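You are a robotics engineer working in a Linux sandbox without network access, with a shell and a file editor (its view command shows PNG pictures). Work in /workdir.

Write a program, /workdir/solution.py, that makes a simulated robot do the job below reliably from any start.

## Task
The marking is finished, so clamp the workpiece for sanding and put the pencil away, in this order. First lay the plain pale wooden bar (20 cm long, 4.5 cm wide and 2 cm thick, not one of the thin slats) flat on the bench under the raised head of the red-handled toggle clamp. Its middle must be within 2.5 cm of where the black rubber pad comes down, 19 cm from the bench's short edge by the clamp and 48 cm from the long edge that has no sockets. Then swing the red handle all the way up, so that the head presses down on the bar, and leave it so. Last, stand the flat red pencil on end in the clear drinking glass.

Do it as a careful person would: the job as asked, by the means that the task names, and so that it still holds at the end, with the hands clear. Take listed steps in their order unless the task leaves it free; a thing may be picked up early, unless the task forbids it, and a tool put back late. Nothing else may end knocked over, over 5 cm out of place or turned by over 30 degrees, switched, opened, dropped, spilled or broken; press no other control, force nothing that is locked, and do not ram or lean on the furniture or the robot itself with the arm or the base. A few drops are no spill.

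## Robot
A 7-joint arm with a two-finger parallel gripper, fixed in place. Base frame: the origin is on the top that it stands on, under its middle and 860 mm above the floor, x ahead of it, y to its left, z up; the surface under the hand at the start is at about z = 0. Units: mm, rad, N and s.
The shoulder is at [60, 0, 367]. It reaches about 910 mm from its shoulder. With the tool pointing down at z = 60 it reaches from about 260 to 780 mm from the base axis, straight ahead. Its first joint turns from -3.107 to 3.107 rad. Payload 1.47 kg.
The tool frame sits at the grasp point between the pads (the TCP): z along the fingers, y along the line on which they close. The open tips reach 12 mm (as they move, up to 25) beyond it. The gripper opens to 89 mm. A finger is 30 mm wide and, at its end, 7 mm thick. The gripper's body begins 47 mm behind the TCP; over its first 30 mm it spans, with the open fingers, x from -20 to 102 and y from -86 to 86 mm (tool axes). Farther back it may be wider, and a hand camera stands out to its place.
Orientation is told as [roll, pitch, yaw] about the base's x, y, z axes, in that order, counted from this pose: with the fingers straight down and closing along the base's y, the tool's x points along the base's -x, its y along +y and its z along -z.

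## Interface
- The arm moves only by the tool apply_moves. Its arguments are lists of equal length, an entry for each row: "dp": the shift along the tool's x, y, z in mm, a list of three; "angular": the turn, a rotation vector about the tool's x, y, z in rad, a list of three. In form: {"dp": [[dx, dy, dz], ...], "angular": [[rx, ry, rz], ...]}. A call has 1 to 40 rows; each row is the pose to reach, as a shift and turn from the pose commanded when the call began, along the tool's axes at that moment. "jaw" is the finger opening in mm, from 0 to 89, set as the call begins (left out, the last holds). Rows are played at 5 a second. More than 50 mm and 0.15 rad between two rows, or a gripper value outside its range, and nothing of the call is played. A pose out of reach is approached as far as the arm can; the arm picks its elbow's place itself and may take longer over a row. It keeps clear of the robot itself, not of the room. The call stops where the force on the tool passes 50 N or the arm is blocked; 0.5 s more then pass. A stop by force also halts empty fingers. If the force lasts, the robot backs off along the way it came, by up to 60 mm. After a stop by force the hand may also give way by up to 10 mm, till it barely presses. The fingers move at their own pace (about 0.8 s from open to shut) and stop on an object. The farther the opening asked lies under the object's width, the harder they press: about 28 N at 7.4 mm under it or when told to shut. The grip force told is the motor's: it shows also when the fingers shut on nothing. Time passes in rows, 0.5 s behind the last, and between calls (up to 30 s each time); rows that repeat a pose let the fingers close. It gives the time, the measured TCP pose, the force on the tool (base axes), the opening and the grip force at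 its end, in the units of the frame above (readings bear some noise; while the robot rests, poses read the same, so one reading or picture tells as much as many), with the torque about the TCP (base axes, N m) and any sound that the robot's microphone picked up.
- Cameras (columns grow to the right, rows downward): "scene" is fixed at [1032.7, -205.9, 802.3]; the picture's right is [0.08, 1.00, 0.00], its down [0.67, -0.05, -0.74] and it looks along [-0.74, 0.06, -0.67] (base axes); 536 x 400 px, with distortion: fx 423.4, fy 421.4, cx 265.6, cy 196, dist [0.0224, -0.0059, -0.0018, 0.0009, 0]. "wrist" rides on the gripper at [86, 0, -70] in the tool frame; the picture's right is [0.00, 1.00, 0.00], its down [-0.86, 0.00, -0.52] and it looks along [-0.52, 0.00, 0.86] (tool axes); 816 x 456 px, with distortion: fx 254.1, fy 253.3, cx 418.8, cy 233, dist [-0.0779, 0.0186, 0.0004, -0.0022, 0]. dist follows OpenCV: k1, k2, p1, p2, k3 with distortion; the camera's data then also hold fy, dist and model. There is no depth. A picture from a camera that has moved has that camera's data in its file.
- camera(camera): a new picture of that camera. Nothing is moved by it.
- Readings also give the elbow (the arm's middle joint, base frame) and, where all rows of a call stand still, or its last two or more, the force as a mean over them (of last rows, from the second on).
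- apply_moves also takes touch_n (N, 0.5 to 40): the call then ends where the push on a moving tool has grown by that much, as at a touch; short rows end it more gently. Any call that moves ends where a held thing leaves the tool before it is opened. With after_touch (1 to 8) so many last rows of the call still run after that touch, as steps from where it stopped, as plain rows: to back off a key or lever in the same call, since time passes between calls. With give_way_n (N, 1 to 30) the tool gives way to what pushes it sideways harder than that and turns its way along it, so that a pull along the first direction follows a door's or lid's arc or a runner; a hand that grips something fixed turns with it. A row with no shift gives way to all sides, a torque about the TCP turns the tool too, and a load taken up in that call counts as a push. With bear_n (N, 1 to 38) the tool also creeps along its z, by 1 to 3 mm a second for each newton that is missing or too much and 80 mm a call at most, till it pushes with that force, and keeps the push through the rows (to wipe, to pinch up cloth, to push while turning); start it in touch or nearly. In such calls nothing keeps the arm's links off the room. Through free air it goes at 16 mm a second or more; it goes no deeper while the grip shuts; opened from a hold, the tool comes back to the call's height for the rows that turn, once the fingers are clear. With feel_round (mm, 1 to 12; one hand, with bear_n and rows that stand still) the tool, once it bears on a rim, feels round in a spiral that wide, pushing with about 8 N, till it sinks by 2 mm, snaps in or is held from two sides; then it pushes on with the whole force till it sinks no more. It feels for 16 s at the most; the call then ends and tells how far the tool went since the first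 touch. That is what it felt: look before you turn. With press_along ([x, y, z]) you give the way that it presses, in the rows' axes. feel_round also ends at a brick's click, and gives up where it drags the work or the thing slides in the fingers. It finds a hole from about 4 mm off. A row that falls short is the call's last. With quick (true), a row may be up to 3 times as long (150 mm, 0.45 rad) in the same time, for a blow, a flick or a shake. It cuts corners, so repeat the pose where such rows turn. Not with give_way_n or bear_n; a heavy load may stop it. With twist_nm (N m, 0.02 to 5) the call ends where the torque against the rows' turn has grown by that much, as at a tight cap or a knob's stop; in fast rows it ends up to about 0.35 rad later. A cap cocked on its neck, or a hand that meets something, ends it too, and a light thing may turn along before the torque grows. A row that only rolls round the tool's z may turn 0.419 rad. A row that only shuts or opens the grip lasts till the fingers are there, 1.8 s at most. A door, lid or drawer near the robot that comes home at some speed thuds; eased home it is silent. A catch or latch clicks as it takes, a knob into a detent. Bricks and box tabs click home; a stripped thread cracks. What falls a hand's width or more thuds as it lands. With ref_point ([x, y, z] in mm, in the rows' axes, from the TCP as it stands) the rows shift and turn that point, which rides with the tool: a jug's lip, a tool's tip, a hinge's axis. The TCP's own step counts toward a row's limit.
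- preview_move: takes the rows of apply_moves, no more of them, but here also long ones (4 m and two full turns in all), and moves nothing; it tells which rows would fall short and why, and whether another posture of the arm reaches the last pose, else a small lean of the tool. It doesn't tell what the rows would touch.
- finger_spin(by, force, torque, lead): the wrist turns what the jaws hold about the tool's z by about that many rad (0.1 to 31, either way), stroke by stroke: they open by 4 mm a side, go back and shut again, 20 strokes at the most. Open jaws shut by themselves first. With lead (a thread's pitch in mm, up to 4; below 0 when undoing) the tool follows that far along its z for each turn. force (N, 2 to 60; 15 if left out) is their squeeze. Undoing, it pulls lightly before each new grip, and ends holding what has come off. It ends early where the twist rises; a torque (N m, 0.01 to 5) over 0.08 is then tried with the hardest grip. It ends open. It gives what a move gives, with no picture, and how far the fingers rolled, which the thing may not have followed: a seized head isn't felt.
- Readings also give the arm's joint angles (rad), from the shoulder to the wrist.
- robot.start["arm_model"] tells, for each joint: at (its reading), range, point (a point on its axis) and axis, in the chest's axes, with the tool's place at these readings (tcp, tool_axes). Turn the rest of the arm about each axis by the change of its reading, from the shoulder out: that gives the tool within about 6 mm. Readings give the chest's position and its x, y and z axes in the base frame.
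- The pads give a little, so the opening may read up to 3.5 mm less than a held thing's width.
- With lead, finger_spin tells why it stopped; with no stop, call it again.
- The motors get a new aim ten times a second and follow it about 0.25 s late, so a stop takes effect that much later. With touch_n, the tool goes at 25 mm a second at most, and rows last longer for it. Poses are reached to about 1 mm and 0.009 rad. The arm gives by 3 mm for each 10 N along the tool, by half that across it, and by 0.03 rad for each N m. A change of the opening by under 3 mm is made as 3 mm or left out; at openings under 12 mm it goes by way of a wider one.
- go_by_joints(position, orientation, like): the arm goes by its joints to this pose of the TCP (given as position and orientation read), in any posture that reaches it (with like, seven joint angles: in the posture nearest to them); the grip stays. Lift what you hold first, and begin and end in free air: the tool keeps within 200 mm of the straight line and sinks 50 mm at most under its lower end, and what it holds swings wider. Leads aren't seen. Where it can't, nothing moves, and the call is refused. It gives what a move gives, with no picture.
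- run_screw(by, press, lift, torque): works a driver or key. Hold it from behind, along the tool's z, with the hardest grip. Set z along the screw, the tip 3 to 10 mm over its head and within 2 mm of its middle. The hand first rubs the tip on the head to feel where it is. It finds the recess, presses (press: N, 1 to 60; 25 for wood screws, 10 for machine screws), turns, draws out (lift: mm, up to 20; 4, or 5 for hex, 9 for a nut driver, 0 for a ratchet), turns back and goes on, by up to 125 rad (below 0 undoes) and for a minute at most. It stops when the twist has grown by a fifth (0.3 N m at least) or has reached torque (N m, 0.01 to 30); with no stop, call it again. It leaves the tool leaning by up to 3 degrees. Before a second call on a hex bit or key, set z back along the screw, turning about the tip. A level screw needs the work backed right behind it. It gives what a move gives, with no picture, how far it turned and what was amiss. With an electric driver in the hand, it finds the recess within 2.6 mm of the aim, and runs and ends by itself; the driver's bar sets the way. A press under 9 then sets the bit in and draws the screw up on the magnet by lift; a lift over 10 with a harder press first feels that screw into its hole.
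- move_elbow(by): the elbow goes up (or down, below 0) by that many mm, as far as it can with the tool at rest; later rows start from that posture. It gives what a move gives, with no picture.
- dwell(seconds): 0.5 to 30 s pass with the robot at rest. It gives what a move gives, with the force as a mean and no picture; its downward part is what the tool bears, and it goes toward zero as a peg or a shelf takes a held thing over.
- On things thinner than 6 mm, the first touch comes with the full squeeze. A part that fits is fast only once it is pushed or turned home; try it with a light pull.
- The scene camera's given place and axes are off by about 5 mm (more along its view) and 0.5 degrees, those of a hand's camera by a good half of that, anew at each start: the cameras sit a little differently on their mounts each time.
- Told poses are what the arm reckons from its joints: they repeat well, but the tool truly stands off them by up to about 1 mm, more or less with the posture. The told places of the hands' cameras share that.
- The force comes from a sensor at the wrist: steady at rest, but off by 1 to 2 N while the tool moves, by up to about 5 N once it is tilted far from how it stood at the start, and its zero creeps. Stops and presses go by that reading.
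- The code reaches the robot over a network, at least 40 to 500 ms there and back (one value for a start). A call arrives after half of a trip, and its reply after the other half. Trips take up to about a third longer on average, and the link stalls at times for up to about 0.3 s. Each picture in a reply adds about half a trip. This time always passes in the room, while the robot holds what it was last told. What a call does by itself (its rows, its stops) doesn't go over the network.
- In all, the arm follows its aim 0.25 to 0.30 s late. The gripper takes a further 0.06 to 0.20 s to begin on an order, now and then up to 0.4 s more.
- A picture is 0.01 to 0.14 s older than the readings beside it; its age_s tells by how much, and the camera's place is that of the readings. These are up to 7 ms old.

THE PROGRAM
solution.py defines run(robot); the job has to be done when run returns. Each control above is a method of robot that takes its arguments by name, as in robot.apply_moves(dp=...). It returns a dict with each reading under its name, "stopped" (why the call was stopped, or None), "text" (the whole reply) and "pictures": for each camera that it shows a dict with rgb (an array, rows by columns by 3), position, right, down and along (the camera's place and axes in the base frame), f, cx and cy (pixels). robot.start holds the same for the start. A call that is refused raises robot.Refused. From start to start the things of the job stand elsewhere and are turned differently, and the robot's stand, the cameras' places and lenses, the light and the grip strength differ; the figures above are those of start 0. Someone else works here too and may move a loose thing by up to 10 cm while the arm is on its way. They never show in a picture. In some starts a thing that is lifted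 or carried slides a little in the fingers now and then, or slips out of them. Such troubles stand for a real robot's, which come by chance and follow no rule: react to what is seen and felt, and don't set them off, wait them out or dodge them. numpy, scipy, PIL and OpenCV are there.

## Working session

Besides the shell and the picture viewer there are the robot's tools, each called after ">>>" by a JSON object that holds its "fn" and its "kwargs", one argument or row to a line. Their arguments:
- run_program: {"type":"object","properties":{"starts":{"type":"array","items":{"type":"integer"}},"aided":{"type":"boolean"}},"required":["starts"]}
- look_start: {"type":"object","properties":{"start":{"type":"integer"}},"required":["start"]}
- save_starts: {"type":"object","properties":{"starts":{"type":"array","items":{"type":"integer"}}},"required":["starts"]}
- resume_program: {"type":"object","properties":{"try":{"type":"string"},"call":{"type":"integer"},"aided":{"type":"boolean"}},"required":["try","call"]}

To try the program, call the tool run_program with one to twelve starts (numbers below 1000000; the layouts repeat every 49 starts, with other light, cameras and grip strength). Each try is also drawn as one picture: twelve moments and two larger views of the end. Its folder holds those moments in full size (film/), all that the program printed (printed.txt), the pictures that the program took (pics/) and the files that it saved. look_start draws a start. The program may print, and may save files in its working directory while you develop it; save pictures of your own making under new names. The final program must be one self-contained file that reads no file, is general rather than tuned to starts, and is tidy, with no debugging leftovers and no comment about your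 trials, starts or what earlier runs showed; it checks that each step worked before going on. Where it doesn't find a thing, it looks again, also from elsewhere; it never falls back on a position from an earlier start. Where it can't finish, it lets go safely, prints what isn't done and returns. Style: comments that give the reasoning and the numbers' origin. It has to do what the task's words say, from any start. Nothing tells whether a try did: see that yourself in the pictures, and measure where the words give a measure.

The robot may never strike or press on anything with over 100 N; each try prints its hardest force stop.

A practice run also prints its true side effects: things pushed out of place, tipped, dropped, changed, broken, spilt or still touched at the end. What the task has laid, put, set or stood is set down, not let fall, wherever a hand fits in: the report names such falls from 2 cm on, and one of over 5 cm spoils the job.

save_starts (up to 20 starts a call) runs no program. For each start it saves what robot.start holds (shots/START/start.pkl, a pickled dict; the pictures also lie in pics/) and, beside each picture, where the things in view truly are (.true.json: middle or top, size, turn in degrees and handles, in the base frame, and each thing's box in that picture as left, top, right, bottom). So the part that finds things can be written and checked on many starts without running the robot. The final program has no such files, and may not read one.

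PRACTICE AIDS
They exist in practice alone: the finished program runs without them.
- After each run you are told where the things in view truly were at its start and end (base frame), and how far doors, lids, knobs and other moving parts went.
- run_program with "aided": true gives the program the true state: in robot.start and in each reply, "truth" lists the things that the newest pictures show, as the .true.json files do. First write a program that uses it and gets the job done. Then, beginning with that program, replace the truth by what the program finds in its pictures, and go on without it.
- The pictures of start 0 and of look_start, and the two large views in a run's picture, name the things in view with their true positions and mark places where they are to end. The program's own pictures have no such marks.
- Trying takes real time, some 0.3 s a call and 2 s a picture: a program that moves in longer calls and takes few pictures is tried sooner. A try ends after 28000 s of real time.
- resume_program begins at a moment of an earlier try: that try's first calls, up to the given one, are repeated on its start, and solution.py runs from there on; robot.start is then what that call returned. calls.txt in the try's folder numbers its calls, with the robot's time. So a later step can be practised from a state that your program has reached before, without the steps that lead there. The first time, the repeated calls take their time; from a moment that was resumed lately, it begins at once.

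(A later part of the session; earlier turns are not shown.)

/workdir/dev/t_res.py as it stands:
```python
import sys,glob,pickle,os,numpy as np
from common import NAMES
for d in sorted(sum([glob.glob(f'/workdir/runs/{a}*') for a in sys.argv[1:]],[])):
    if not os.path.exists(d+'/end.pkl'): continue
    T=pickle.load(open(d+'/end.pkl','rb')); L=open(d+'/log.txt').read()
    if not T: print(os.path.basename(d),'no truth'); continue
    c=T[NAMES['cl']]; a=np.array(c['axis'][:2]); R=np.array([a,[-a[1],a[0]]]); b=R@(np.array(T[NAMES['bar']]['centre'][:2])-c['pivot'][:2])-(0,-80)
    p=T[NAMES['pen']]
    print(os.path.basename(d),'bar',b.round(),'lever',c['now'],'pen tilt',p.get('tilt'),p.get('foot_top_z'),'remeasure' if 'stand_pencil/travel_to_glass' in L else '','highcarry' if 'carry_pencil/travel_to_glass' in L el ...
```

>>> {"fn": "run_program", "kwargs": {
  "starts": [524,2450,2451,2453,2457,2459,2461,2466,2467,2470,2475,2479],
  "aided": true
}}

```text
start 524: the program ran to its end; ended at 393 s after 217 calls; force stops 0; side effects: none; picture: runs/026_start524/film.png
truly, at the start (base frame, mm): burnt-ended scribe strip middle [404.0, 57.0, 10.0], turned 135.0 degrees; fitter's bench top top [-255.0, 382.0, 0.0], turned 135.0 degrees; toggle clamp lever middle [182.0, -256.0, 80.0], turned to -0.0 degrees (shut 0.0, open 55.0); carpenter pencil middle [322.0, 226.0, 4.0], turned -164.0 degrees; tumbler middle [81.0, 482.0, 46.0], turned 75.0 degrees
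truly, at the end (base frame, mm): burnt-ended scribe strip middle [256.0, -186.0, 9.0], turned 135.0 degrees; fitter's bench top top [-255.0, 382.0, 0.0], turned 135.0 degrees; toggle clamp lever middle [210.0, -228.0, 83.0], turned to 54.1 degrees (shut 0.0, open 55.0); carpenter pencil middle [65.0, 509.0, 84.0], turned 120.0 degrees; tumbler middle [81.0, 482.0, 46.0], turned 75.0 degrees; countertop template strip middle [150.0, 320.0, 3.0], turned 135.0 degrees; screwdriver bit middle [-61.0, 315.0, 19.0], turned to 0.0 degrees (shut 0.0, open 360.0); screwdriver direction switch middle [-117.0, 354.0, 42.0], slid to 8.0 (shut 0.0, open 16.0); push-start screwdriver middle [-152.0, 375.0, 19.0], turned -38.0 degrees
truly, parts that move: toggle clamp lever turns from 0 (shut) to 55 (open) degrees: -0 at the start, -0 to 54.1 on the way, 54.1 at the end; screwdriver bit turns from 0 (shut) to 360 (open) degrees: 0 at the start, 0 to 0 on the way, 0 at the end; screwdriver direction switch slides from 0 (shut) to 16 (open) mm: 8 at the start, 8 to 8 on the way, 8 at the end; middle cleat screw slides from 0 (shut) to 17 (open) mm: 0 at the start, 0 to 0 on the way, 0 at the end; outlet reset button slides from 0 (shut) to 3 (open) mm: -0 at the start, -0 to -0 on the way, -0 at the end; left cleat screw slides from 0 (shut) to 17 (open) mm: 0 at the start, 0 to 0 on the way, 0 at the end; cordless drill trigger turns from 0 (shut) to 18 (open) degrees: -0 at the start, -0 to -0 on the way, -0 at the end; drill chuck turns from 0 (shut) to 360 (open) degrees: -0 at the start, -0 to -0 on the way, -0 at the end
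lay_bar: the bar isn't where it was
stand_pencil: stopped in row 1: the held thing left the tool; the commanded pose is now the measured one
stand_pencil: stopped in row 10: the held thing left the tool; the commanded pose is now the measured one
stand_pencil: stopped in row 26: the held thing left the tool; the commanded pose is now the measured one
The job is done.
cpu 48

start 2450: the program ran to its end; ended at 251 s after 145 calls; force stops 0; side effects: none; picture: runs/026_start2450/film.png
truly, at the start (base frame, mm): burnt-ended scribe strip middle [291.0, 16.0, 10.0], turned -45.0 degrees; fitter's bench top top [750.0, -382.0, 0.0], turned -45.0 degrees; toggle clamp lever middle [313.0, 256.0, 80.0], turned to -0.0 degrees (shut 0.0, open 55.0); carpenter pencil middle [423.0, -320.0, 4.0], turned 45.0 degrees; tumbler middle [528.0, -474.0, 46.0], turned 125.0 degrees; countertop template strip middle [497.0, -167.0, 3.0], turned -45.0 degrees; screwdriver bit middle [556.0, -315.0, 19.0], turned to 0.0 degrees (shut 0.0, open 360.0); screwdriver direction switch middle [612.0, -354.0, 42.0], slid to 8.0 (shut 0.0, open 16.0); hot glue gun trigger middle [781.0, -94.0, 146.0], turned to -0.0 degrees (shut 0.0, open 18.0); left cleat screw middle [706.0, -269.0, 46.0], slid to 0.0 (shut 0.0, open 17.0); glue gun switch middle [797.0, -45.0, 211.0], slid to 0.0 (shut 0.0, open 12.0); hot glue gun middle [793.0, -68.0, 130.0], turned -25.0 degrees; push-start screwdriver middle [647.0, -374.0, 19.0], turned 142.0 degrees
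truly, at the end (base frame, mm): burnt-ended scribe strip middle [242.0, 183.0, 9.0], turned -45.0 degrees; toggle clamp lever middle [285.0, 228.0, 83.0], turned to 54.1 degrees (shut 0.0, open 55.0); carpenter pencil middle [538.0, -504.0, 84.0], turned 108.0 degrees; tumbler middle [528.0, -474.0, 46.0], turned 125.0 degrees; screwdriver bit middle [556.0, -315.0, 19.0], turned to 0.0 degrees (shut 0.0, open 360.0); screwdriver direction switch middle [612.0, -354.0, 42.0], slid to 8.0 (shut 0.0, open 16.0); countertop template strip middle [497.0, -167.0, 3.0], turned -45.0 degrees; push-start screwdriver middle [647.0, -374.0, 19.0], turned 142.0 degrees; island cleat middle [781.0, -350.0, 19.0], turned -47.0 degrees
truly, parts that move: toggle clamp lever turns from 0 (shut) to 55 (open) degrees: -0 at the start, -0 to 54.2 on the way, 54.1 at the end; screwdriver bit turns from 0 (shut) to 360 (open) degrees: 0 at the start, 0 to 0 on the way, 0 at the end; screwdriver direction switch slides from 0 (shut) to 16 (open) mm: 8 at the start, 8 to 8 on the way, 8 at the end; hot glue gun trigger turns from 0 (shut) to 18 (open) degrees: -0 at the start, -0 to -0 on the way, -0 at the end; left cleat screw slides from 0 (shut) to 17 (open) mm: 0 at the start, 0 to 0 on the way, 0 at the end; glue gun switch slides from 0 (shut) to 12 (open) mm: 0 at the start, 0 to 0 on the way, 0 at the end; outlet test button slides from 0 (shut) to 3 (open) mm: -0 at the start, -0 to -0 on the way, -0 at the end; outlet reset button slides from 0 (shut) to 3 (open) mm: -0 at the start, -0 to -0 on the way, -0 at the end
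lay_bar: the bar isn't where it was
stand_pencil: stopped in row 7: the held thing left the tool; the commanded pose is now the measured one
The job is done.
cpu 33

start 2451: the program ran to its end; ended at 182 s after 100 calls; force stops 0; side effects: none; picture: runs/026_start2451/film.png
truly, at the start (base frame, mm): burnt-ended scribe strip middle [472.0, 184.0, 10.0], turned -135.0 degrees; toggle clamp lever middle [751.0, 182.0, 80.0], turned to -0.0 degrees (shut 0.0, open 55.0); carpenter pencil middle [508.0, 525.0, 4.0], turned -60.0 degrees; tumbler middle [320.0, 277.0, 46.0], turned -111.0 degrees; glue gun switch middle [449.0, -302.0, 211.0], slid to 0.0 (shut 0.0, open 12.0); hot glue gun trigger middle [401.0, -286.0, 146.0], turned to -0.0 degrees (shut 0.0, open 18.0); hot glue gun middle [427.0, -298.0, 130.0], turned -115.0 degrees; outlet test button middle [637.0, -221.0, 68.0], slid to -0.0 (shut 0.0, open 3.0); outlet reset button middle [617.0, -241.0, 68.0], slid to -0.0 (shut 0.0, open 3.0); charger cord middle [619.0, -151.0, 12.0]; bench drop cord middle [664.0, -289.0, 668.0]; charger plug middle [611.0, -215.0, 38.0], turned -135.0 degrees; battery charger middle [728.0, -49.0, 24.0], turned -135.0 degrees; countertop template strip middle [392.0, 173.0, 3.0], turned -135.0 degrees
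truly, at the end (base frame, mm): burnt-ended scribe strip middle [679.0, 255.0, 9.0], turned -135.0 degrees; toggle clamp lever middle [723.0, 210.0, 83.0], turned to 54.1 degrees (shut 0.0, open 55.0); carpenter pencil middle [290.0, 269.0, 84.0], turned -165.0 degrees; tumbler middle [320.0, 277.0, 46.0], turned -111.0 degrees; countertop template strip middle [392.0, 173.0, 3.0], turned -135.0 degrees
truly, parts that move: toggle clamp lever turns from 0 (shut) to 55 (open) degrees: -0 at the start, -0 to 54.1 on the way, 54.1 at the end; glue gun switch slides from 0 (shut) to 12 (open) mm: 0 at the start, 0 to 0 on the way, 0 at the end; hot glue gun trigger turns from 0 (shut) to 18 (open) degrees: -0 at the start, -0 to -0 on the way, -0 at the end; outlet test button slides from 0 (shut) to 3 (open) mm: -0 at the start, -0 to -0 on the way, -0 at the end; outlet reset button slides from 0 (shut) to 3 (open) mm: -0 at the start, -0 to -0 on the way, -0 at the end; sander pad slides from 0 (shut) to 1 (open) mm: -0 at the start, -0 to -0 on the way, -0 at the end; sander pack release button slides from 0 (shut) to 3 (open) mm: -0 at the start, -0 to -0 on the way, -0 at the end; left cleat screw slides from 0 (shut) to 17 (open) mm: 0 at the start, 0 to 0 on the way, 0 at the end
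The job is done.
cpu 28

start 2453: the program ran to its end; ended at 218 s after 106 calls; force stops 0; side effects: none; picture: runs/026_start2453/film.png
truly, at the start (base frame, mm): burnt-ended scribe strip middle [347.0, 169.0, 10.0], turned 135.0 degrees; toggle clamp lever middle [182.0, -398.0, 80.0], turned to -0.0 degrees (shut 0.0, open 55.0); carpenter pencil middle [506.0, -9.0, 4.0], turned -112.0 degrees; tumbler middle [62.0, 326.0, 46.0], turned -118.0 degrees
truly, at the end (base frame, mm): burnt-ended scribe strip middle [254.0, -325.0, 9.0], turned 135.0 degrees; fitter's bench top top [-255.0, 240.0, 0.0], turned 135.0 degrees; toggle clamp lever middle [210.0, -369.0, 83.0], turned to 54.1 degrees (shut 0.0, open 55.0); carpenter pencil middle [34.0, 340.0, 84.0], turned 152.0 degrees; tumbler middle [62.0, 326.0, 46.0], turned -118.0 degrees; countertop template strip middle [141.0, 169.0, 3.0], turned 135.0 degrees; screwdriver direction switch middle [-117.0, 213.0, 42.0], slid to 8.0 (shut 0.0, open 16.0); push-start screwdriver middle [-152.0, 233.0, 19.0], turned -38.0 degrees; screwdriver cell middle [-237.0, 289.0, 19.0], turned -33.0 degrees
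truly, parts that move: toggle clamp lever turns from 0 (shut) to 55 (open) degrees: -0 at the start, -0 to 54.1 on the way, 54.1 at the end; screwdriver direction switch slides from 0 (shut) to 16 (open) mm: 8 at the start, 8 to 8 on the way, 8 at the end; outlet test button slides from 0 (shut) to 3 (open) mm: -0 at the start, -0 to -0 on the way, -0 at the end; outlet reset button slides from 0 (shut) to 3 (open) mm: -0 at the start, -0 to -0 on the way, -0 at the end; left cleat screw slides from 0 (shut) to 17 (open) mm: 0 at the start, 0 to 0 on the way, 0 at the end; middle cleat screw slides from 0 (shut) to 17 (open) mm: 0 at the start, 0 to 0 on the way, 0 at the end
The job is done.
cpu 28

start 2457: the program ran to its end; ended at 330 s after 205 calls; force stops 0; side effects: none; picture: runs/026_start2457/film.png
truly, at the start (base frame, mm): burnt-ended scribe strip middle [361.0, 345.0, 10.0], turned -90.0 degrees; fitter's bench top top [260.0, -200.0, 0.0], turned -90.0 degrees; toggle clamp lever middle [403.0, 560.0, 80.0], turned to -0.0 degrees (shut 0.0, open 55.0); carpenter pencil middle [121.0, 452.0, 4.0], turned 72.0 degrees; tumbler middle [142.0, 275.0, 46.0], turned 8.0 degrees; countertop template strip middle [281.0, 130.0, 3.0], turned -90.0 degrees
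truly, at the end (base frame, mm): burnt-ended scribe strip middle [300.0, 559.0, 9.0], turned -90.0 degrees; toggle clamp lever middle [363.0, 560.0, 83.0], turned to 54.1 degrees (shut 0.0, open 55.0); carpenter pencil middle [142.0, 244.0, 84.0], turned -89.0 degrees; tumbler middle [142.0, 275.0, 46.0], turned 8.0 degrees
truly, parts that move: toggle clamp lever turns from 0 (shut) to 55 (open) degrees: -0 at the start, -0 to 54.1 on the way, 54.1 at the end; glue gun switch slides from 0 (shut) to 12 (open) mm: 0 at the start, 0 to 0 on the way, 0 at the end; hot glue gun trigger turns from 0 (shut) to 18 (open) degrees: -0 at the start, -0 to -0 on the way, -0 at the end; outlet test button slides from 0 (shut) to 3 (open) mm: -0 at the start, -0 to -0 on the way, -0 at the end; outlet reset button slides from 0 (shut) to 3 (open) mm: -0 at the start, -0 to -0 on the way, -0 at the end; glue gun pack release button slides from 0 (shut) to 3 (open) mm: -0 at the start, -0 to -0 on the way, -0 at the end; left cleat screw slides from 0 (shut) to 17 (open) mm: 0 at the start, 0 to 0 on the way, 0 at the end; sander switch slides from 0 (shut) to 14 (open) mm: 0 at the start, 0 to 0 on the way, 0 at the end
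lay_bar: stopped in row 13: the held thing left the tool; the commanded pose is now the measured one
stand_pencil: stopped in row 16: the held thing left the tool; the commanded pose is now the measured one
stand_pencil: stopped in row 4: the held thing left the tool; the commanded pose is now the measured one
stand_pencil: stopped in row 10: the held thing left the tool; the commanded pose is now the measured one
The job is done.
cpu 46

start 2459: the program ran to its end; ended at 337 s after 199 calls; force stops 0; side effects: none; picture: runs/026_start2459/film.png
truly, at the start (base frame, mm): burnt-ended scribe strip middle [346.0, 96.0, 10.0], turned 135.0 degrees; fitter's bench top top [-255.0, 382.0, 0.0], turned 135.0 degrees; toggle clamp lever middle [182.0, -256.0, 80.0], turned to -0.0 degrees (shut 0.0, open 55.0); carpenter pencil middle [402.0, 207.0, 4.0], turned -115.0 degrees; tumbler middle [180.0, 453.0, 46.0], turned 153.0 degrees
truly, at the end (base frame, mm): burnt-ended scribe strip middle [255.0, -185.0, 9.0], turned 135.0 degrees; fitter's bench top top [-255.0, 382.0, 0.0], turned 135.0 degrees; toggle clamp lever middle [210.0, -228.0, 83.0], turned to 54.1 degrees (shut 0.0, open 55.0); carpenter pencil middle [171.0, 482.0, 84.0], turned -73.0 degrees; tumbler middle [180.0, 453.0, 46.0], turned 153.0 degrees; countertop template strip middle [79.0, 197.0, 3.0], turned 135.0 degrees; screwdriver bit middle [-61.0, 315.0, 19.0], turned to 0.0 degrees (shut 0.0, open 360.0); screwdriver direction switch middle [-117.0, 354.0, 42.0], slid to 8.0 (shut 0.0, open 16.0); push-start screwdriver middle [-152.0, 375.0, 19.0], turned -38.0 degrees
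truly, parts that move: toggle clamp lever turns from 0 (shut) to 55 (open) degrees: -0 at the start, -0 to 54.1 on the way, 54.1 at the end; outlet test button slides from 0 (shut) to 3 (open) mm: -0 at the start, -0 to -0 on the way, -0 at the end; screwdriver bit turns from 0 (shut) to 360 (open) degrees: 0 at the start, 0 to 0 on the way, 0 at the end; screwdriver direction switch slides from 0 (shut) to 16 (open) mm: 8 at the start, 8 to 8 on the way, 8 at the end; left cleat screw slides from 0 (shut) to 17 (open) mm: 0 at the start, 0 to 0 on the way, 0 at the end
lay_bar: stopped in row 2: the held thing left the tool; the commanded pose is now the measured one
lay_bar: the bar isn't where it was
lay_bar: stopped in row 3: the held thing left the tool; the commanded pose is now the measured one
lay_bar: stopped in row 17: the held thing left the tool; the commanded pose is now the measured one
The job is done.
cpu 39

start 2461: the program ran to its end; ended at 257 s after 148 calls; force stops 0; side effects: none; picture: runs/026_start2461/film.png
truly, at the start (base frame, mm): burnt-ended scribe strip middle [375.0, -92.0, 10.0], turned 180.0 degrees; fitter's bench top top [-200.0, -260.0, 0.0], turned 180.0 degrees; toggle clamp lever middle [560.0, -403.0, 80.0], turned to -0.0 degrees (shut 0.0, open 55.0); carpenter pencil middle [667.0, -51.0, 4.0], turned -114.0 degrees; tumbler middle [452.0, 50.0, 46.0], turned -104.0 degrees; hot glue gun trigger middle [-19.0, -485.0, 146.0], turned to -0.0 degrees (shut 0.0, open 18.0); hot glue gun middle [-9.0, -512.0, 130.0], turned -160.0 degrees; outlet test button middle [194.0, -607.0, 68.0], slid to -0.0 (shut 0.0, open 3.0); outlet reset button middle [166.0, -607.0, 68.0], slid to -0.0 (shut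 0.0, open 3.0); bench drop cord middle [165.0, -674.0, 668.0]; charger plug middle [180.0, -584.0, 38.0], turned 180.0 degrees; charger cord middle [231.0, -545.0, 12.0]; glue gun pack release button middle [9.0, -564.0, 35.0], slid to -0.0 (shut 0.0, open 3.0); battery pack middle [-10.0, -510.0, 25.0], turned -160.0 degrees; battery charger middle [380.0, -550.0, 24.0], turned 180.0 degrees
truly, at the end (base frame, mm): burnt-ended scribe strip middle [561.0, -299.0, 9.0], turned -179.0 degrees; fitter's bench top top [-200.0, -260.0, 0.0], turned 180.0 degrees; toggle clamp lever middle [560.0, -363.0, 83.0], turned to 54.1 degrees (shut 0.0, open 55.0); carpenter pencil middle [452.0, 80.0, 83.0], turned -91.0 degrees; tumbler middle [452.0, 50.0, 46.0], turned -104.0 degrees; countertop template strip middle [301.0, -158.0, 3.0], turned 178.0 degrees
truly, parts that move: toggle clamp lever turns from 0 (shut) to 55 (open) degrees: -0 at the start, -0 to 54.1 on the way, 54.1 at the end; hot glue gun trigger turns from 0 (shut) to 18 (open) degrees: -0 at the start, -0 to -0 on the way, -0 at the end; outlet test button slides from 0 (shut) to 3 (open) mm: -0 at the start, -0 to -0 on the way, -0 at the end; outlet reset button slides from 0 (shut) to 3 (open) mm: -0 at the start, -0 to -0 on the way, -0 at the end; glue gun pack release button slides from 0 (shut) to 3 (open) mm: -0 at the start, -0 to -0 on the way, -0 at the end; glue gun switch slides from 0 (shut) to 12 (open) mm: 0 at the start, 0 to 0 on the way, 0 at the end; screwdriver bit turns from 0 (shut) to 360 (open) degrees: 0 at the start, 0 to 0 on the way, 0 at the end; screwdriver direction switch slides from 0 (shut) to 16 (open) mm: 8 at the start, 8 to 8 on the way, 8 at the end
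lay_bar: stopped in row 3: the held thing left the tool; the commanded pose is now the measured one
stand_pencil: stopped in row 38: the held thing left the tool; the commanded pose is now the measured one
The job is done.
cpu 40

start 2466: the program ran to its end; ended at 231 s after 142 calls; force stops 1, the hardest at 50 N; side effects: none; picture: runs/026_start2466/film.png
truly, at the start (base frame, mm): burnt-ended scribe strip middle [580.0, -159.0, 10.0], turned -180.0 degrees; toggle clamp lever middle [660.0, -403.0, 80.0], turned to -0.0 degrees (shut 0.0, open 55.0); carpenter pencil middle [254.0, 57.0, 4.0], turned 9.0 degrees; tumbler middle [351.0, -68.0, 46.0], turned -68.0 degrees
truly, at the end (base frame, mm): burnt-ended scribe strip middle [660.0, -301.0, 9.0], turned 180.0 degrees; toggle clamp lever middle [660.0, -363.0, 83.0], turned to 54.1 degrees (shut 0.0, open 55.0); carpenter pencil middle [329.0, -91.0, 84.0], turned -133.0 degrees; tumbler middle [351.0, -68.0, 46.0], turned -68.0 degrees; countertop template strip middle [230.0, -244.0, 3.0], turned -180.0 degrees; screwdriver bit middle [84.0, -170.0, 19.0], turned to 0.0 degrees (shut 0.0, open 360.0)
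truly, parts that move: toggle clamp lever turns from 0 (shut) to 55 (open) degrees: -0 at the start, -0 to 54.1 on the way, 54.1 at the end; outlet reset button slides from 0 (shut) to 3 (open) mm: -0 at the start, -0 to -0 on the way, -0 at the end; outlet test button slides from 0 (shut) to 3 (open) mm: -0 at the start, -0 to -0 on the way, -0 at the end; glue gun switch slides from 0 (shut) to 12 (open) mm: 0 at the start, 0 to 0 on the way, 0 at the end; hot glue gun trigger turns from 0 (shut) to 18 (open) degrees: -0 at the start, -0 to -0 on the way, -0 at the end; screwdriver bit turns from 0 (shut) to 360 (open) degrees: 0 at the start, 0 to 0 on the way, 0 at the end; glue gun pack release button slides from 0 (shut) to 3 (open) mm: -0 at the start, -0 to -0 on the way, -0 at the end; screwdriver direction switch slides from 0 (shut) to 16 (open) mm: 8 at the start, 8 to 8 on the way, 8 at the end
lay_bar: stopped in row 4: the held thing left the tool; the commanded pose is now the measured one
stand_pencil: the pencil isn't where it was
The job is done.
cpu 35

start 2467: the program ran to its end; ended at 215 s after 112 calls; force stops 0; side effects: none; picture: runs/026_start2467/film.png
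truly, at the start (base frame, mm): burnt-ended scribe strip middle [513.0, 402.0, 10.0], turned -135.0 degrees; toggle clamp lever middle [822.0, 182.0, 80.0], turned to -0.0 degrees (shut 0.0, open 55.0); carpenter pencil middle [413.0, 229.0, 4.0], turned -2.0 degrees; tumbler middle [256.0, 334.0, 46.0], turned 163.0 degrees
truly, at the end (base frame, mm): burnt-ended scribe strip middle [751.0, 254.0, 9.0], turned -135.0 degrees; fitter's bench top top [184.0, -255.0, 0.0], turned -135.0 degrees; toggle clamp lever middle [794.0, 211.0, 83.0], turned to 54.1 degrees (shut 0.0, open 55.0); carpenter pencil middle [225.0, 332.0, 84.0], turned -178.0 degrees; tumbler middle [256.0, 334.0, 46.0], turned 163.0 degrees; countertop template strip middle [378.0, 18.0, 3.0], turned -135.0 degrees
truly, parts that move: toggle clamp lever turns from 0 (shut) to 55 (open) degrees: -0 at the start, -0 to 54.1 on the way, 54.1 at the end; screwdriver bit turns from 0 (shut) to 360 (open) degrees: 0 at the start, 0 to 0 on the way, 0 at the end; screwdriver direction switch slides from 0 (shut) to 16 (open) mm: 8 at the start, 8 to 8 on the way, 8 at the end; glue gun switch slides from 0 (shut) to 12 (open) mm: 0 at the start, 0 to 0 on the way, 0 at the end; hot glue gun trigger turns from 0 (shut) to 18 (open) degrees: -0 at the start, -0 to -0 on the way, -0 at the end; sander pack release button slides from 0 (shut) to 3 (open) mm: -0 at the start, -0 to -0 on the way, -0 at the end; glue gun pack release button slides from 0 (shut) to 3 (open) mm: -0 at the start, -0 to -0 on the way, -0 at the end; outlet reset button slides from 0 (shut) to 3 (open) mm: -0 at the start, -0 to -0 on the way, -0 at the end
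lay_bar: the bar isn't where it was
The job is done.
cpu 34

start 2470: the program ran to its end; ended at 203 s after 103 calls; force stops 0; side effects: none; picture: runs/026_start2470/film.png
truly, at the start (base frame, mm): burnt-ended scribe strip middle [246.0, 38.0, 10.0], turned -45.0 degrees; toggle clamp lever middle [313.0, 256.0, 80.0], turned to -0.0 degrees (shut 0.0, open 55.0); carpenter pencil middle [354.0, -356.0, 4.0], turned 25.0 degrees; tumbler middle [490.0, -443.0, 46.0], turned -30.0 degrees; battery charger middle [544.0, 234.0, 24.0], turned -45.0 degrees; short drawer pull middle [387.0, 404.0, 10.0], turned 45.0 degrees; outlet test button middle [716.0, 142.0, 68.0], slid to -0.0 (shut 0.0, open 3.0); charger cord middle [646.0, 125.0, 12.0]; outlet reset button middle [736.0, 122.0, 68.0], slid to -0.0 (shut 0.0, open 3.0); short drawer pull middle [358.0, 433.0, 10.0], turned 45.0 degrees; charger plug middle [710.0, 116.0, 38.0], turned -45.0 degrees; pull tray middle [353.0, 439.0, 20.0], turned 45.0 degrees; short drawer pull middle [331.0, 462.0, 10.0], turned 45.0 degrees; glue gun switch middle [797.0, -45.0, 211.0], slid to 0.0 (shut 0.0, open 12.0)
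truly, at the end (base frame, mm): burnt-ended scribe strip middle [242.0, 183.0, 9.0], turned -45.0 degrees; fitter's bench top top [750.0, -382.0, 0.0], turned -45.0 degrees; toggle clamp lever middle [285.0, 228.0, 83.0], turned to 54.1 degrees (shut 0.0, open 55.0); carpenter pencil middle [517.0, -459.0, 84.0], turned -31.0 degrees; tumbler middle [490.0, -443.0, 46.0], turned -30.0 degrees; screwdriver bit middle [556.0, -315.0, 19.0], turned to 0.0 degrees (shut 0.0, open 360.0); screwdriver direction switch middle [612.0, -354.0, 42.0], slid to 8.0 (shut 0.0, open 16.0); countertop template strip middle [528.0, -136.0, 3.0], turned -45.0 degrees; push-start screwdriver middle [647.0, -374.0, 19.0], turned 142.0 degrees; left cleat screw middle [706.0, -269.0, 46.0], slid to 0.0 (shut 0.0, open 17.0)
truly, parts that move: toggle clamp lever turns from 0 (shut) to 55 (open) degrees: -0 at the start, -0 to 54.2 on the way, 54.1 at the end; outlet test button slides from 0 (shut) to 3 (open) mm: -0 at the start, -0 to -0 on the way, -0 at the end; outlet reset button slides from 0 (shut) to 3 (open) mm: -0 at the start, -0 to -0 on the way, -0 at the end; glue gun switch slides from 0 (shut) to 12 (open) mm: 0 at the start, 0 to 0 on the way, 0 at the end; hot glue gun trigger turns from 0 (shut) to 18 (open) degrees: -0 at the start, -0 to -0 on the way, -0 at the end; screwdriver bit turns from 0 (shut) to 360 (open) degrees: 0 at the start, 0 to 0 on the way, 0 at the end; screwdriver direction switch slides from 0 (shut) to 16 (open) mm: 8 at the start, 8 to 8 on the way, 8 at the end; left cleat screw slides from 0 (shut) to 17 (open) mm: 0 at the start, 0 to 0 on the way, 0 at the end
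The job is done.
cpu 24

start 2475: the program ran to its end; ended at 191 s after 102 calls; force stops 0; side effects: none; picture: runs/026_start2475/film.png
truly, at the start (base frame, mm): burnt-ended scribe strip middle [330.0, -678.0, 10.0], turned 135.0 degrees; toggle clamp lever middle [111.0, -751.0, 80.0], turned to -0.0 degrees (shut 0.0, open 55.0); carpenter pencil middle [444.0, -485.0, 4.0], turned -82.0 degrees; tumbler middle [18.0, -193.0, 46.0], turned -133.0 degrees; countertop template strip middle [120.0, -410.0, 3.0], turned 135.0 degrees
truly, at the end (base frame, mm): burnt-ended scribe strip middle [183.0, -678.0, 9.0], turned 135.0 degrees; fitter's bench top top [-325.0, -113.0, 0.0], turned 135.0 degrees; toggle clamp lever middle [140.0, -723.0, 83.0], turned to 54.1 degrees (shut 0.0, open 55.0); carpenter pencil middle [39.0, -171.0, 84.0], turned -134.0 degrees; tumbler middle [18.0, -193.0, 46.0], turned -133.0 degrees; screwdriver bit middle [-132.0, -180.0, 19.0], turned to 0.0 degrees (shut 0.0, open 360.0); screwdriver direction switch middle [-188.0, -141.0, 42.0], slid to 8.0 (shut 0.0, open 16.0); glue gun switch middle [-373.0, -449.0, 211.0], slid to 0.0 (shut 0.0, open 12.0); hot glue gun middle [-369.0, -427.0, 130.0], turned 155.0 degrees; push-start screwdriver middle [-223.0, -120.0, 19.0], turned -38.0 degrees; island cleat middle [-357.0, -145.0, 19.0], turned 133.0 degrees; battery pack middle [-368.0, -424.0, 25.0], turned 155.0 degrees; screwdriver cell middle [-308.0, -65.0, 19.0], turned -33.0 degrees; battery pack middle [-502.0, -262.0, 138.0], turned 135.0 degrees; countertop template strip middle [120.0, -410.0, 3.0], turned 135.0 degrees; sander switch middle [-459.0, -229.0, 26.0], slid to 0.0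 (shut 0.0, open 14.0)
truly, parts that move: toggle clamp lever turns from 0 (shut) to 55 (open) degrees: -0 at the start, -0 to 54.2 on the way, 54.1 at the end; outlet test button slides from 0 (shut) to 3 (open) mm: -0 at the start, -0 to -0 on the way, -0 at the end; glue gun switch slides from 0 (shut) to 12 (open) mm: 0 at the start, 0 to 0 on the way, 0 at the end; outlet reset button slides from 0 (shut) to 3 (open) mm: -0 at the start, -0 to -0 on the way, -0 at the end; screwdriver bit turns from 0 (shut) to 360 (open) degrees: 0 at the start, 0 to 0 on the way, 0 at the end; screwdriver direction switch slides from 0 (shut) to 16 (open) mm: 8 at the start, 8 to 8 on the way, 8 at the end; left cleat screw slides from 0 (shut) to 17 (open) mm: 0 at the start, 0 to 0 on the way, 0 at the end; sander switch slides from 0 (shut) to 14 (open) mm: 0 at the start, 0 to 0 on the way, 0 at the end
The job is done.
cpu 25

start 2479: the program ran to its end; ended at 194 s after 103 calls; force stops 0; side effects: none; picture: runs/026_start2479/film.png
truly, at the start (base frame, mm): burnt-ended scribe strip middle [101.0, -551.0, 10.0], turned 135.0 degrees; fitter's bench top top [-325.0, -113.0, 0.0], turned 135.0 degrees; toggle clamp lever middle [111.0, -751.0, 80.0], turned to -0.0 degrees (shut 0.0, open 55.0); carpenter pencil middle [471.0, -460.0, 4.0], turned 66.0 degrees; tumbler middle [7.0, -204.0, 46.0], turned -65.0 degrees; countertop template strip middle [112.0, -402.0, 3.0], turned 135.0 degrees
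truly, at the end (base frame, mm): burnt-ended scribe strip middle [182.0, -679.0, 9.0], turned 135.0 degrees; fitter's bench top top [-325.0, -113.0, 0.0], turned 135.0 degrees; toggle clamp lever middle [140.0, -723.0, 83.0], turned to 54.1 degrees (shut 0.0, open 55.0); carpenter pencil middle [22.0, -177.0, 84.0], turned 61.0 degrees; tumbler middle [7.0, -204.0, 46.0], turned -65.0 degrees; glue gun switch middle [-373.0, -449.0, 211.0], slid to 0.0 (shut 0.0, open 12.0); screwdriver bit middle [-132.0, -180.0, 19.0], turned to 0.0 degrees (shut 0.0, open 360.0); screwdriver direction switch middle [-188.0, -141.0, 42.0], slid to 8.0 (shut 0.0, open 16.0); hot glue gun middle [-369.0, -427.0, 130.0], turned 155.0 degrees; push-start screwdriver middle [-223.0, -120.0, 19.0], turned -38.0 degrees; battery pack middle [-368.0, -424.0, 25.0], turned 155.0 degrees; middle cleat screw middle [-357.0, -145.0, 46.0], slid to 0.0 (shut 0.0, open 17.0); countertop template strip middle [112.0, -402.0, 3.0], turned 135.0 degrees; island cleat middle [-357.0, -145.0, 19.0], turned 133.0 degrees; screwdriver cell middle [-308.0, -65.0, 19.0], turned -33.0 degrees; outlet reset button middle [-311.0, -617.0, 68.0], slid to -0.0 (shut 0.0, open 3.0)
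truly, parts that move: toggle clamp lever turns from 0 (shut) to 55 (open) degrees: -0 at the start, -0 to 54.2 on the way, 54.1 at the end; outlet test button slides from 0 (shut) to 3 (open) mm: -0 at the start, -0 to -0 on the way, -0 at the end; glue gun switch slides from 0 (shut) to 12 (open) mm: 0 at the start, 0 to 0 on the way, 0 at the end; screwdriver bit turns from 0 (shut) to 360 (open) degrees: 0 at the start, 0 to 0 on the way, 0 at the end; screwdriver direction switch slides from 0 (shut) to 16 (open) mm: 8 at the start, 8 to 8 on the way, 8 at the end; middle cleat screw slides from 0 (shut) to 17 (open) mm: 0 at the start, 0 to 0 on the way, 0 at the end; left cleat screw slides from 0 (shut) to 17 (open) mm: 0 at the start, 0 to 0 on the way, 0 at the end; outlet reset button slides from 0 (shut) to 3 (open) mm: -0 at the start, -0 to -0 on the way, -0 at the end
The job is done.
cpu 25
```

```bash
cd /workdir; OMP_NUM_THREADS=1 python dev/t_res.py 026; sed -i 's/02\[0-5\]/026/; s/+glob.glob(.\/workdir\/runs\/016\*.)//' /tmp/a.py; python /tmp/a.py; sed -n 28,100p runs/026_start2466/log.txt | cut -c1-215; grep -n -i "force" runs/026_start2466/calls.txt | head
```

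```text
026_start2450 bar [ 2. -0.] lever 54.1 pen tilt 81 [12.0, 156.0]   surveys 5 preview 0
026_start2451 bar [-1. -0.] lever 54.1 pen tilt 84 [12.0, 157.0]   surveys 5 preview 0
026_start2453 bar [ 1. -0.] lever 54.1 pen tilt 81 [12.0, 156.0]   surveys 5 preview 0
026_start2457 bar [1. 0.] lever 54.1 pen tilt 82 [12.0, 157.0]   surveys 5 preview 0
026_start2459 bar [-1.  0.] lever 54.1 pen tilt 81 [12.0, 156.0]   surveys 5 preview 0
026_start2461 bar [-1. -1.] lever 54.1 pen tilt 103 [12.0, 155.0]   surveys 5 preview 0
026_start2466 bar [0. 1.] lever 54.1 pen tilt 82 [12.0, 157.0]   surveys 5 preview 0
026_start2467 bar [-1.  1.] lever 54.1 pen tilt 82 [12.0, 157.0]   surveys 5 preview 0
026_start2470 bar [ 2. -0.] lever 54.1 pen tilt 82 [12.0, 157.0]   surveys 5 preview 0
026_start2475 bar [ 1. -0.] lever 54.1 pen tilt 82 [12.0, 156.0]   surveys 5 preview 0
026_start2479 bar [1. 1.] lever 54.1 pen tilt 82 [12.0, 157.0]   surveys 5 preview 0
026_start524 bar [-3.  0.] lever 54.1 pen tilt 83 [12.0, 157.0]   surveys 5 preview 0
026_start2450 w 14.1 tilt 84 foot 22.2 side 1.2 gap 1.0 end tilt 81 glass moved 0.0
026_start2451 w 13.9 tilt 85 foot 22.8 side 1.5 gap 1.7 end tilt 84 glass moved 0.0
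026_start2453 w 13.9 tilt 84 foot 22.1 side 2.1 gap 0.8 end tilt 81 glass moved 0.0
026_start2457 w 14.0 tilt 85 foot 22.8 side 3.8 gap 1.0 end tilt 82 glass moved 0.0
026_start2459 w 14.0 tilt 83 foot 19.3 side -1.6 gap 2.4 end tilt 81 glass moved 0.0
026_start2461 w 14.0 tilt 98 foot 14.2 side -1.0 gap 6.1 end tilt 77 glass moved 0.0
026_start2466 w 14.1 tilt 85 foot 23.0 side 3.6 gap 1.0 end tilt 82 glass moved 0.0
026_start2467 w 14.0 tilt 84 foot 21.5 side 2.4 gap 1.4 end tilt 82 glass moved 0.0
026_start2470 w 14.0 tilt 84 foot 21.1 side -2.1 gap 1.8 end tilt 82 glass moved 0.0
026_start2475 w 14.0 tilt 85 foot 22.0 side 2.5 gap 2.2 end tilt 82 glass moved 0.0
026_start2479 w 14.0 tilt 85 foot 23.2 side 0.4 gap 1.5 end tilt 82 glass moved 0.0
026_start524 w 13.9 tilt 85 foot 23.3 side 2.0 gap 1.0 end tilt 83 glass moved 0.0
  #29 lay_bar/pick/look PIC v009 wrist
  #30 lay_bar/pick apply t=49.4 p=[515.6, -157.0, 69.2] F=[-0.1, 0.2, 0.3] w=64.6 q=[-0.3, 0.5, 0.1, 2.3, 1.1, 0.0, 1.8]  
  #31 lay_bar/pick/look PIC v010 wrist
  #32 lay_bar/pick apply t=50.7 p=[515.3, -159.2, 50.8] F=[-0.2, 0.1, 0.3] w=64.6 q=[-0.4, 0.6, 0.2, 2.3, 1.2, -0.0, 1.7]  
  #33 lay_bar/pick/feel_down apply t=54.5 p=[515.4, -158.9, 23.6] F=[0.3, -0.3, 0.9] w=64.6 q=[-0.5, 0.7, 0.3, 2.2, 1.2, -0.1, 1.6]  stopped in row 16: the force on the tool changed by as much as was ask
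  #34 lay_bar/pick apply t=55.3 p=[515.0, -158.8, 27.7] F=[-0.1, 0.5, -0.4] w=64.6 q=[-0.5, 0.7, 0.3, 2.2, 1.2, -0.1, 1.6]  
  #35 lay_bar/pick/set_jaw apply t=57.0 p=[515.1, -159.3, 28.4] F=[-0.6, 0.0, 0.4] w=45.1 q=[-0.5, 0.7, 0.3, 2.2, 1.2, -0.1, 1.6]  
  #36 lay_bar/pick/look PIC v011 wrist
  #37 lay_bar apply t=58.7 p=[514.7, -159.2, 45.7] F=[-0.1, 0.2, -0.8] w=45.1 q=[-0.4, 0.6, 0.2, 2.3, 1.2, -0.0, 1.7]  
  #38 lay_bar apply t=61.2 p=[529.4, -208.0, 47.1] F=[-0.1, 0.6, 1.5] w=31.4 q=[-0.4, 0.6, 0.0, 2.2, 1.1, 0.1, 1.8]  stopped in row 4: the held thing left the tool; the commanded pose is 
  #39 lay_bar/put_down/feel_down apply t=62.2 p=[529.1, -208.3, 46.6] F=[-1.4, 0.9, 3.1] w=0.0 q=[-0.4, 0.6, 0.0, 2.2, 1.1, 0.1, 1.8]  stopped in row 2: the force on the tool changed by as much as was aske
  #40 lay_bar/put_down/set_jaw apply t=63.4 p=[529.0, -208.2, 46.9] F=[-0.4, 0.1, 1.2] w=33.9 q=[-0.4, 0.6, 0.0, 2.2, 1.1, 0.1, 1.8]  
lay_bar: stopped in row 4: the held thing left the tool; the commanded pose is now the measured one
  #42 recover/back_off apply t=65.9 p=[528.9, -208.3, 156.4] F=[-0.2, -0.2, 0.2] w=33.9 q=[-0.1, 0.3, -0.3, 2.3, 0.7, 0.3, 2.1]  
  #43 lay_bar/locate/see_close/look_down_on/begin/travel go_by t=68.3 p=[383.2, -12.2, 240.5] F=[-0.1, 0.2, 0.0] w=33.9 q=[0.1, -0.3, -0.0, 2.6, -0.3, 1.0, 2.3]  
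  #44 lay_bar/locate/see_close/look_down_on/look PIC v012 wrist
  #45 lay_bar/locate/see_close/look_down_on/begin/travel go_by t=70.5 p=[595.4, -143.4, 240.0] F=[-0.3, -0.1, 0.0] w=33.9 q=[-0.1, 0.3, -0.1, 1.9, -0.3, 0.9, 1.6]  
  #46 lay_bar/locate/see_close/look_down_on/look PIC v013 wrist
  #47 lay_bar/pick/begin/travel go_by t=75.8 p=[577.6, -142.1, 177.9] F=[-0.1, 0.1, -0.2] w=33.9 q=[-0.2, 0.4, -0.1, 2.1, 0.2, 0.6, 1.8]  
  #48 lay_bar/pick/begin/travel go_by t=77.2 p=[524.7, -209.5, 133.0] F=[-0.1, 0.1, 0.1] w=33.9 q=[-0.2, 0.4, -0.2, 2.3, 0.8, 0.3, 1.9]  
  #50 lay_bar/pick/set_jaw apply t=78.5 p=[525.3, -208.8, 134.0] F=[-0.2, 0.1, 0.1] w=64.6 q=[-0.2, 0.4, -0.2, 2.3, 0.8, 0.3, 1.9]  
  #51 lay_bar/pick apply t=79.3 p=[525.4, -208.9, 132.7] F=[-0.1, 0.0, 0.2] w=64.6 q=[-0.2, 0.4, -0.2, 2.3, 0.8, 0.3, 1.9]  
  #52 lay_bar/pick/look PIC v014 wrist
  #53 lay_bar/pick apply t=81.2 p=[526.6, -209.3, 68.5] F=[0.0, 0.2, 0.2] w=64.6 q=[-0.4, 0.6, -0.0, 2.2, 1.0, 0.2, 1.7]  
  #54 lay_bar/pick/look PIC v015 wrist
  #55 lay_bar/pick apply t=82.4 p=[525.0, -210.5, 52.2] F=[0.1, -0.7, 0.2] w=64.6 q=[-0.4, 0.6, 0.1, 2.2, 1.0, 0.1, 1.6]  
  #56 lay_bar/pick/feel_down apply t=86.3 p=[524.5, -211.3, 23.6] F=[-0.2, 0.0, 0.6] w=64.6 q=[-0.5, 0.7, 0.1, 2.1, 1.1, 0.1, 1.5]  stopped in row 16: the force on the tool changed by as much as was ask
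  #57 lay_bar/pick apply t=87.1 p=[524.1, -210.9, 28.1] F=[0.1, 0.0, 0.2] w=64.6 q=[-0.5, 0.7, 0.1, 2.1, 1.1, 0.1, 1.6]  
  #58 lay_bar/pick/set_jaw apply t=89.2 p=[524.2, -210.8, 28.1] F=[-0.4, 0.2, -0.1] w=44.8 q=[-0.5, 0.7, 0.1, 2.1, 1.1, 0.1, 1.6]  
  #59 lay_bar/pick/look PIC v016 wrist
  #60 lay_bar apply t=90.7 p=[524.7, -210.0, 45.9] F=[-0.1, 0.0, -1.0] w=44.8 q=[-0.4, 0.6, 0.1, 2.2, 1.1, 0.1, 1.6]  
  #61 lay_bar apply t=96.2 p=[594.2, -300.0, 46.0] F=[0.1, -0.1, -1.0] w=44.8 q=[-0.3, 0.8, -0.2, 1.8, 0.8, 0.4, 1.9]  
  #62 lay_bar/put_down/feel_down apply t=99.2 p=[593.8, -299.9, 28.0] F=[-0.9, 0.4, 1.5] w=44.8 q=[-0.4, 0.9, -0.2, 1.8, 0.9, 0.3, 1.9]  stopped in row 12: the force on the tool changed by as much as was ask
  #63 lay_bar/put_down/set_jaw apply t=100.4 p=[593.8, -299.9, 27.9] F=[-0.1, 0.0, 0.0] w=64.3 q=[-0.4, 0.9, -0.2, 1.8, 0.9, 0.3, 1.9]  
  #65 lay_bar/back_off apply t=102.9 p=[594.1, -299.9, 138.1] F=[-0.2, 0.2, 0.2] w=64.3 q=[-0.2, 0.6, -0.3, 1.9, 0.7, 0.5, 2.1]  
  #66 shut_clamp/inspect_clamp/look_down_on/begin/travel go_by t=104.8 p=[492.1, -197.2, 93.0] F=[-0.2, 0.2, -0.1] w=64.3 q=[-0.2, 0.6, -0.3, 2.0, 0.2, 0.8, 1.7]  
  #67 shut_clamp/inspect_clamp/look_down_on/begin/travel go_by t=106.3 p=[660.5, -290.0, 229.8] F=[-0.2, 0.3, -0.1] w=64.3 q=[-0.3, 0.7, -0.2, 1.4, -0.2, 1.0, 1.3]  
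  #68 shut_clamp/inspect_clamp/look_down_on/look PIC v017 wrist
  #69 shut_clamp/set_jaw apply t=107.5 p=[660.6, -289.8, 230.2] F=[-0.1, 0.2, 0.0] w=50.6 q=[-0.3, 0.7, -0.2, 1.4, -0.2, 1.0, 1.3]  
  #70 shut_clamp/begin/travel go_by t=110.7 p=[661.1, -423.5, 180.1] F=[0.0, 0.2, -0.1] w=50.6 q=[-0.4, 1.0, -0.2, 1.1, -0.3, 0.9, 1.2]  
  #72 shut_clamp apply t=112.8 p=[659.1, -442.8, 141.9] F=[-0.1, 0.1, 0.1] w=50.6 q=[-0.4, 1.1, -0.2, 1.1, -0.3, 0.8, 1.2]  
  #73 shut_clamp apply t=115.0 p=[660.0, -458.4, 106.9] F=[0.0, 0.2, 0.4] w=50.6 q=[-0.5, 1.2, -0.2, 0.9, -0.3, 0.8, 1.2]  
  #74 shut_clamp/set_jaw apply t=116.4 p=[660.2, -458.1, 106.4] F=[0.5, -0.4, 0.1] w=17.9 q=[-0.5, 1.2, -0.2, 0.9, -0.2, 0.8, 1.2]  
  #75 shut_clamp apply t=120.2 p=[659.9, -374.9, 144.9] F=[-3.0, 0.6, -1.9] w=17.9 q=[0.3, 1.3, -0.9, 1.4, -0.7, 0.7, 2.2]  stopped in row 16: the force on the tool passed its limit at 50 N (the
  #76 shut_clamp/set_jaw apply t=121.4 p=[660.0, -374.9, 144.9] F=[-0.1, 0.1, 0.2] w=50.6 q=[0.3, 1.3, -0.9, 1.4, -0.7, 0.7, 2.2]  
  #77 shut_clamp apply t=123.2 p=[661.2, -298.0, 165.7] F=[0.0, 0.0, 0.3] w=50.6 q=[0.5, 1.2, -0.9, 1.5, -0.7, 0.8, 2.2]  
  #78 inspect_clamp/look_down_on/begin/travel go_by t=125.1 p=[651.1, -272.8, 154.3] F=[-0.2, 0.1, -0.2] w=50.6 q=[-0.1, 0.9, -0.3, 1.4, -0.3, 1.0, 1.6]  
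  #79 inspect_clamp/look_down_on/begin/travel go_by t=126.2 p=[661.5, -289.4, 230.0] F=[0.1, 0.1, -0.2] w=50.6 q=[-0.3, 0.7, -0.1, 1.4, -0.2, 1.0, 1.3]  
  #80 inspect_clamp/look_down_on/look PIC v018 wrist
  #81 stand_pencil/measure_glass/locate/see_close/look_down_on/begin/travel go_by t=128.4 p=[556.7, -118.0, 261.4] F=[0.0, 0.2, 0.0] w=50.6 q=[-0.1, 0.2, -0.1, 2.0, -0.2, 1.0, 1.8]  
  #82 stand_pencil/measure_glass/locate/see_close/look_down_on/begin/travel go_by t=130.0 p=[383.7, -12.1, 240.4] F=[-0.3, -0.5, 0.4] w=50.6 q=[0.1, -0.3, 0.0, 2.6, -0.3, 1.0, 2.3]  
  #83 stand_pencil/measure_glass/locate/see_close/look_down_on/look PIC v019 wrist
  #84 stand_pencil/measure_glass/look_down_on/begin/travel go_by t=133.1 p=[355.8, -52.8, 238.1] F=[-0.3, 0.3, -0.2] w=50.6 q=[-0.1, -0.3, 0.0, 2.6, -0.1, 1.0, 0.8]  
  #85 stand_pencil/measure_glass/look_down_on/begin/travel go_by t=135.6 p=[329.7, -83.4, 238.0] F=[-0.2, 0.2, -0.1] w=50.6 q=[-0.4, -0.4, -0.0, 2.7, 0.1, 1.0, -0.7]  
  #86 stand_pencil/measure_glass/look_down_on/begin/travel go_by t=138.1 p=[308.4, -108.5, 240.2] F=[-0.1, 0.3, 0.0] w=50.6 q=[-0.5, -0.5, -0.0, 2.7, 0.2, 1.0, -2.3]  
  #87 stand_pencil/measure_glass/look_down_on/look PIC v020 wrist
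  #88 stand_pencil/take_pencil/locate/see_close/look_down_on/begin/travel go_by t=140.3 p=[309.9, 29.0, 240.4] F=[0.0, 0.3, 0.2] w=50.6 q=[0.1, -0.5, -0.1, 2.7, 0.1, 1.1, -2.7]  
  #89 stand_pencil/take_pencil/locate/see_close/look_down_on/look PIC v021 wrist
  #90 stand_pencil/take_pencil/pick/begin/travel go_by t=144.1 p=[292.5, 70.5, 202.9] F=[-0.3, 0.3, 0.1] w=50.6 q=[0.4, -0.2, -0.3, 2.6, 0.2, 1.1, -1.3]  
  #91 stand_pencil/take_pencil/pick/begin/travel go_by t=146.5 p=[275.1, 83.7, 166.2] F=[-0.3, 0.1, -0.1] w=50.6 q=[0.6, 0.0, -0.5, 2.6, 0.3, 1.2, 0.1]  
  #92 stand_pencil/take_pencil/pick/begin/travel go_by t=148.8 p=[274.5, 74.8, 139.6] F=[-0.3, 0.5, 0.2] w=50.6 q=[1.1, 0.2, -0.9, 2.5, 0.4, 1.2, 1.4]  
  #93 stand_pencil/take_pencil/pick/begin/travel go_by t=151.1 p=[303.6, 63.4, 138.6] F=[-0.2, 0.2, 0.0] w=50.6 q=[1.5, 0.5, -1.2, 2.5, 0.5, 1.2, 2.8]  
  #95 stand_pencil/take_pencil/pick/set_jaw apply t=152.4 p=[303.5, 63.5, 138.5] F=[-0.1, 0.5, -0.3] w=34.6 q=[1.5, 0.5, -1.2, 2.5, 0.5, 1.2, 2.8]  
  #96 stand_pencil/take_pencil/pick apply t=153.2 p=[301.5, 63.6, 138.6] F=[-0.1, 0.3, 0.0] w=34.6 q=[1.5, 0.5, -1.2, 2.5, 0.5, 1.2, 2.8]  
  #97 stand_pencil/take_pencil/pick/look PIC v022 wrist
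  #98 stand_pencil/take_pencil/pick apply t=155.1 p=[303.6, 63.2, 73.8] F=[0.0, 0.2, -0.1] w=34.6 q=[1.3, 0.7, -1.0, 2.4, 0.7, 1.1, 2.7]  
  #99 stand_pencil/take_pencil/pick/look PIC v023 wrist
stand_pencil: the pencil isn't where it was
  #101 recover/back_off apply t=157.6 p=[303.6, 63.2, 183.8] F=[0.1, 0.3, -0.3] w=34.6 q=[1.7, 0.5, -1.5, 2.4, 0.4, 1.4, 2.8]  
  #102 stand_pencil/measure_glass/locate/see_close/look_down_on/begin/travel go_by t=159.4 p=[302.8, 35.3, 158.1] F=[0.0, 0.3, -0.1] w=34.6 q=[1.1, 0.3, -1.0, 2.4, 0.2, 1.3, 2.8]  
  #103 stand_pencil/measure_glass/locate/see_close/look_down_on/begin/travel go_by t=161.0 p=[345.4, 15.5, 176.6] F=[-0.3, 0.6, -0.3] w=34.6 q=[0.5, 0.1, -0.5, 2.4, 0.0, 1.2, 2.7]  
  #104 stand_pencil/measure_glass/locate/see_close/look_down_on/begin/travel go_by t=162.6 p=[407.6, -35.9, 240.4] F=[0.0, 0.3, -0.1] w=34.6 q=[-0.0, -0.1, -0.0, 2.4, -0.2, 1.1, 2.7]  
  #105 stand_pencil/measure_glass/locate/see_close/look_down_on/look PIC v024 wrist
```

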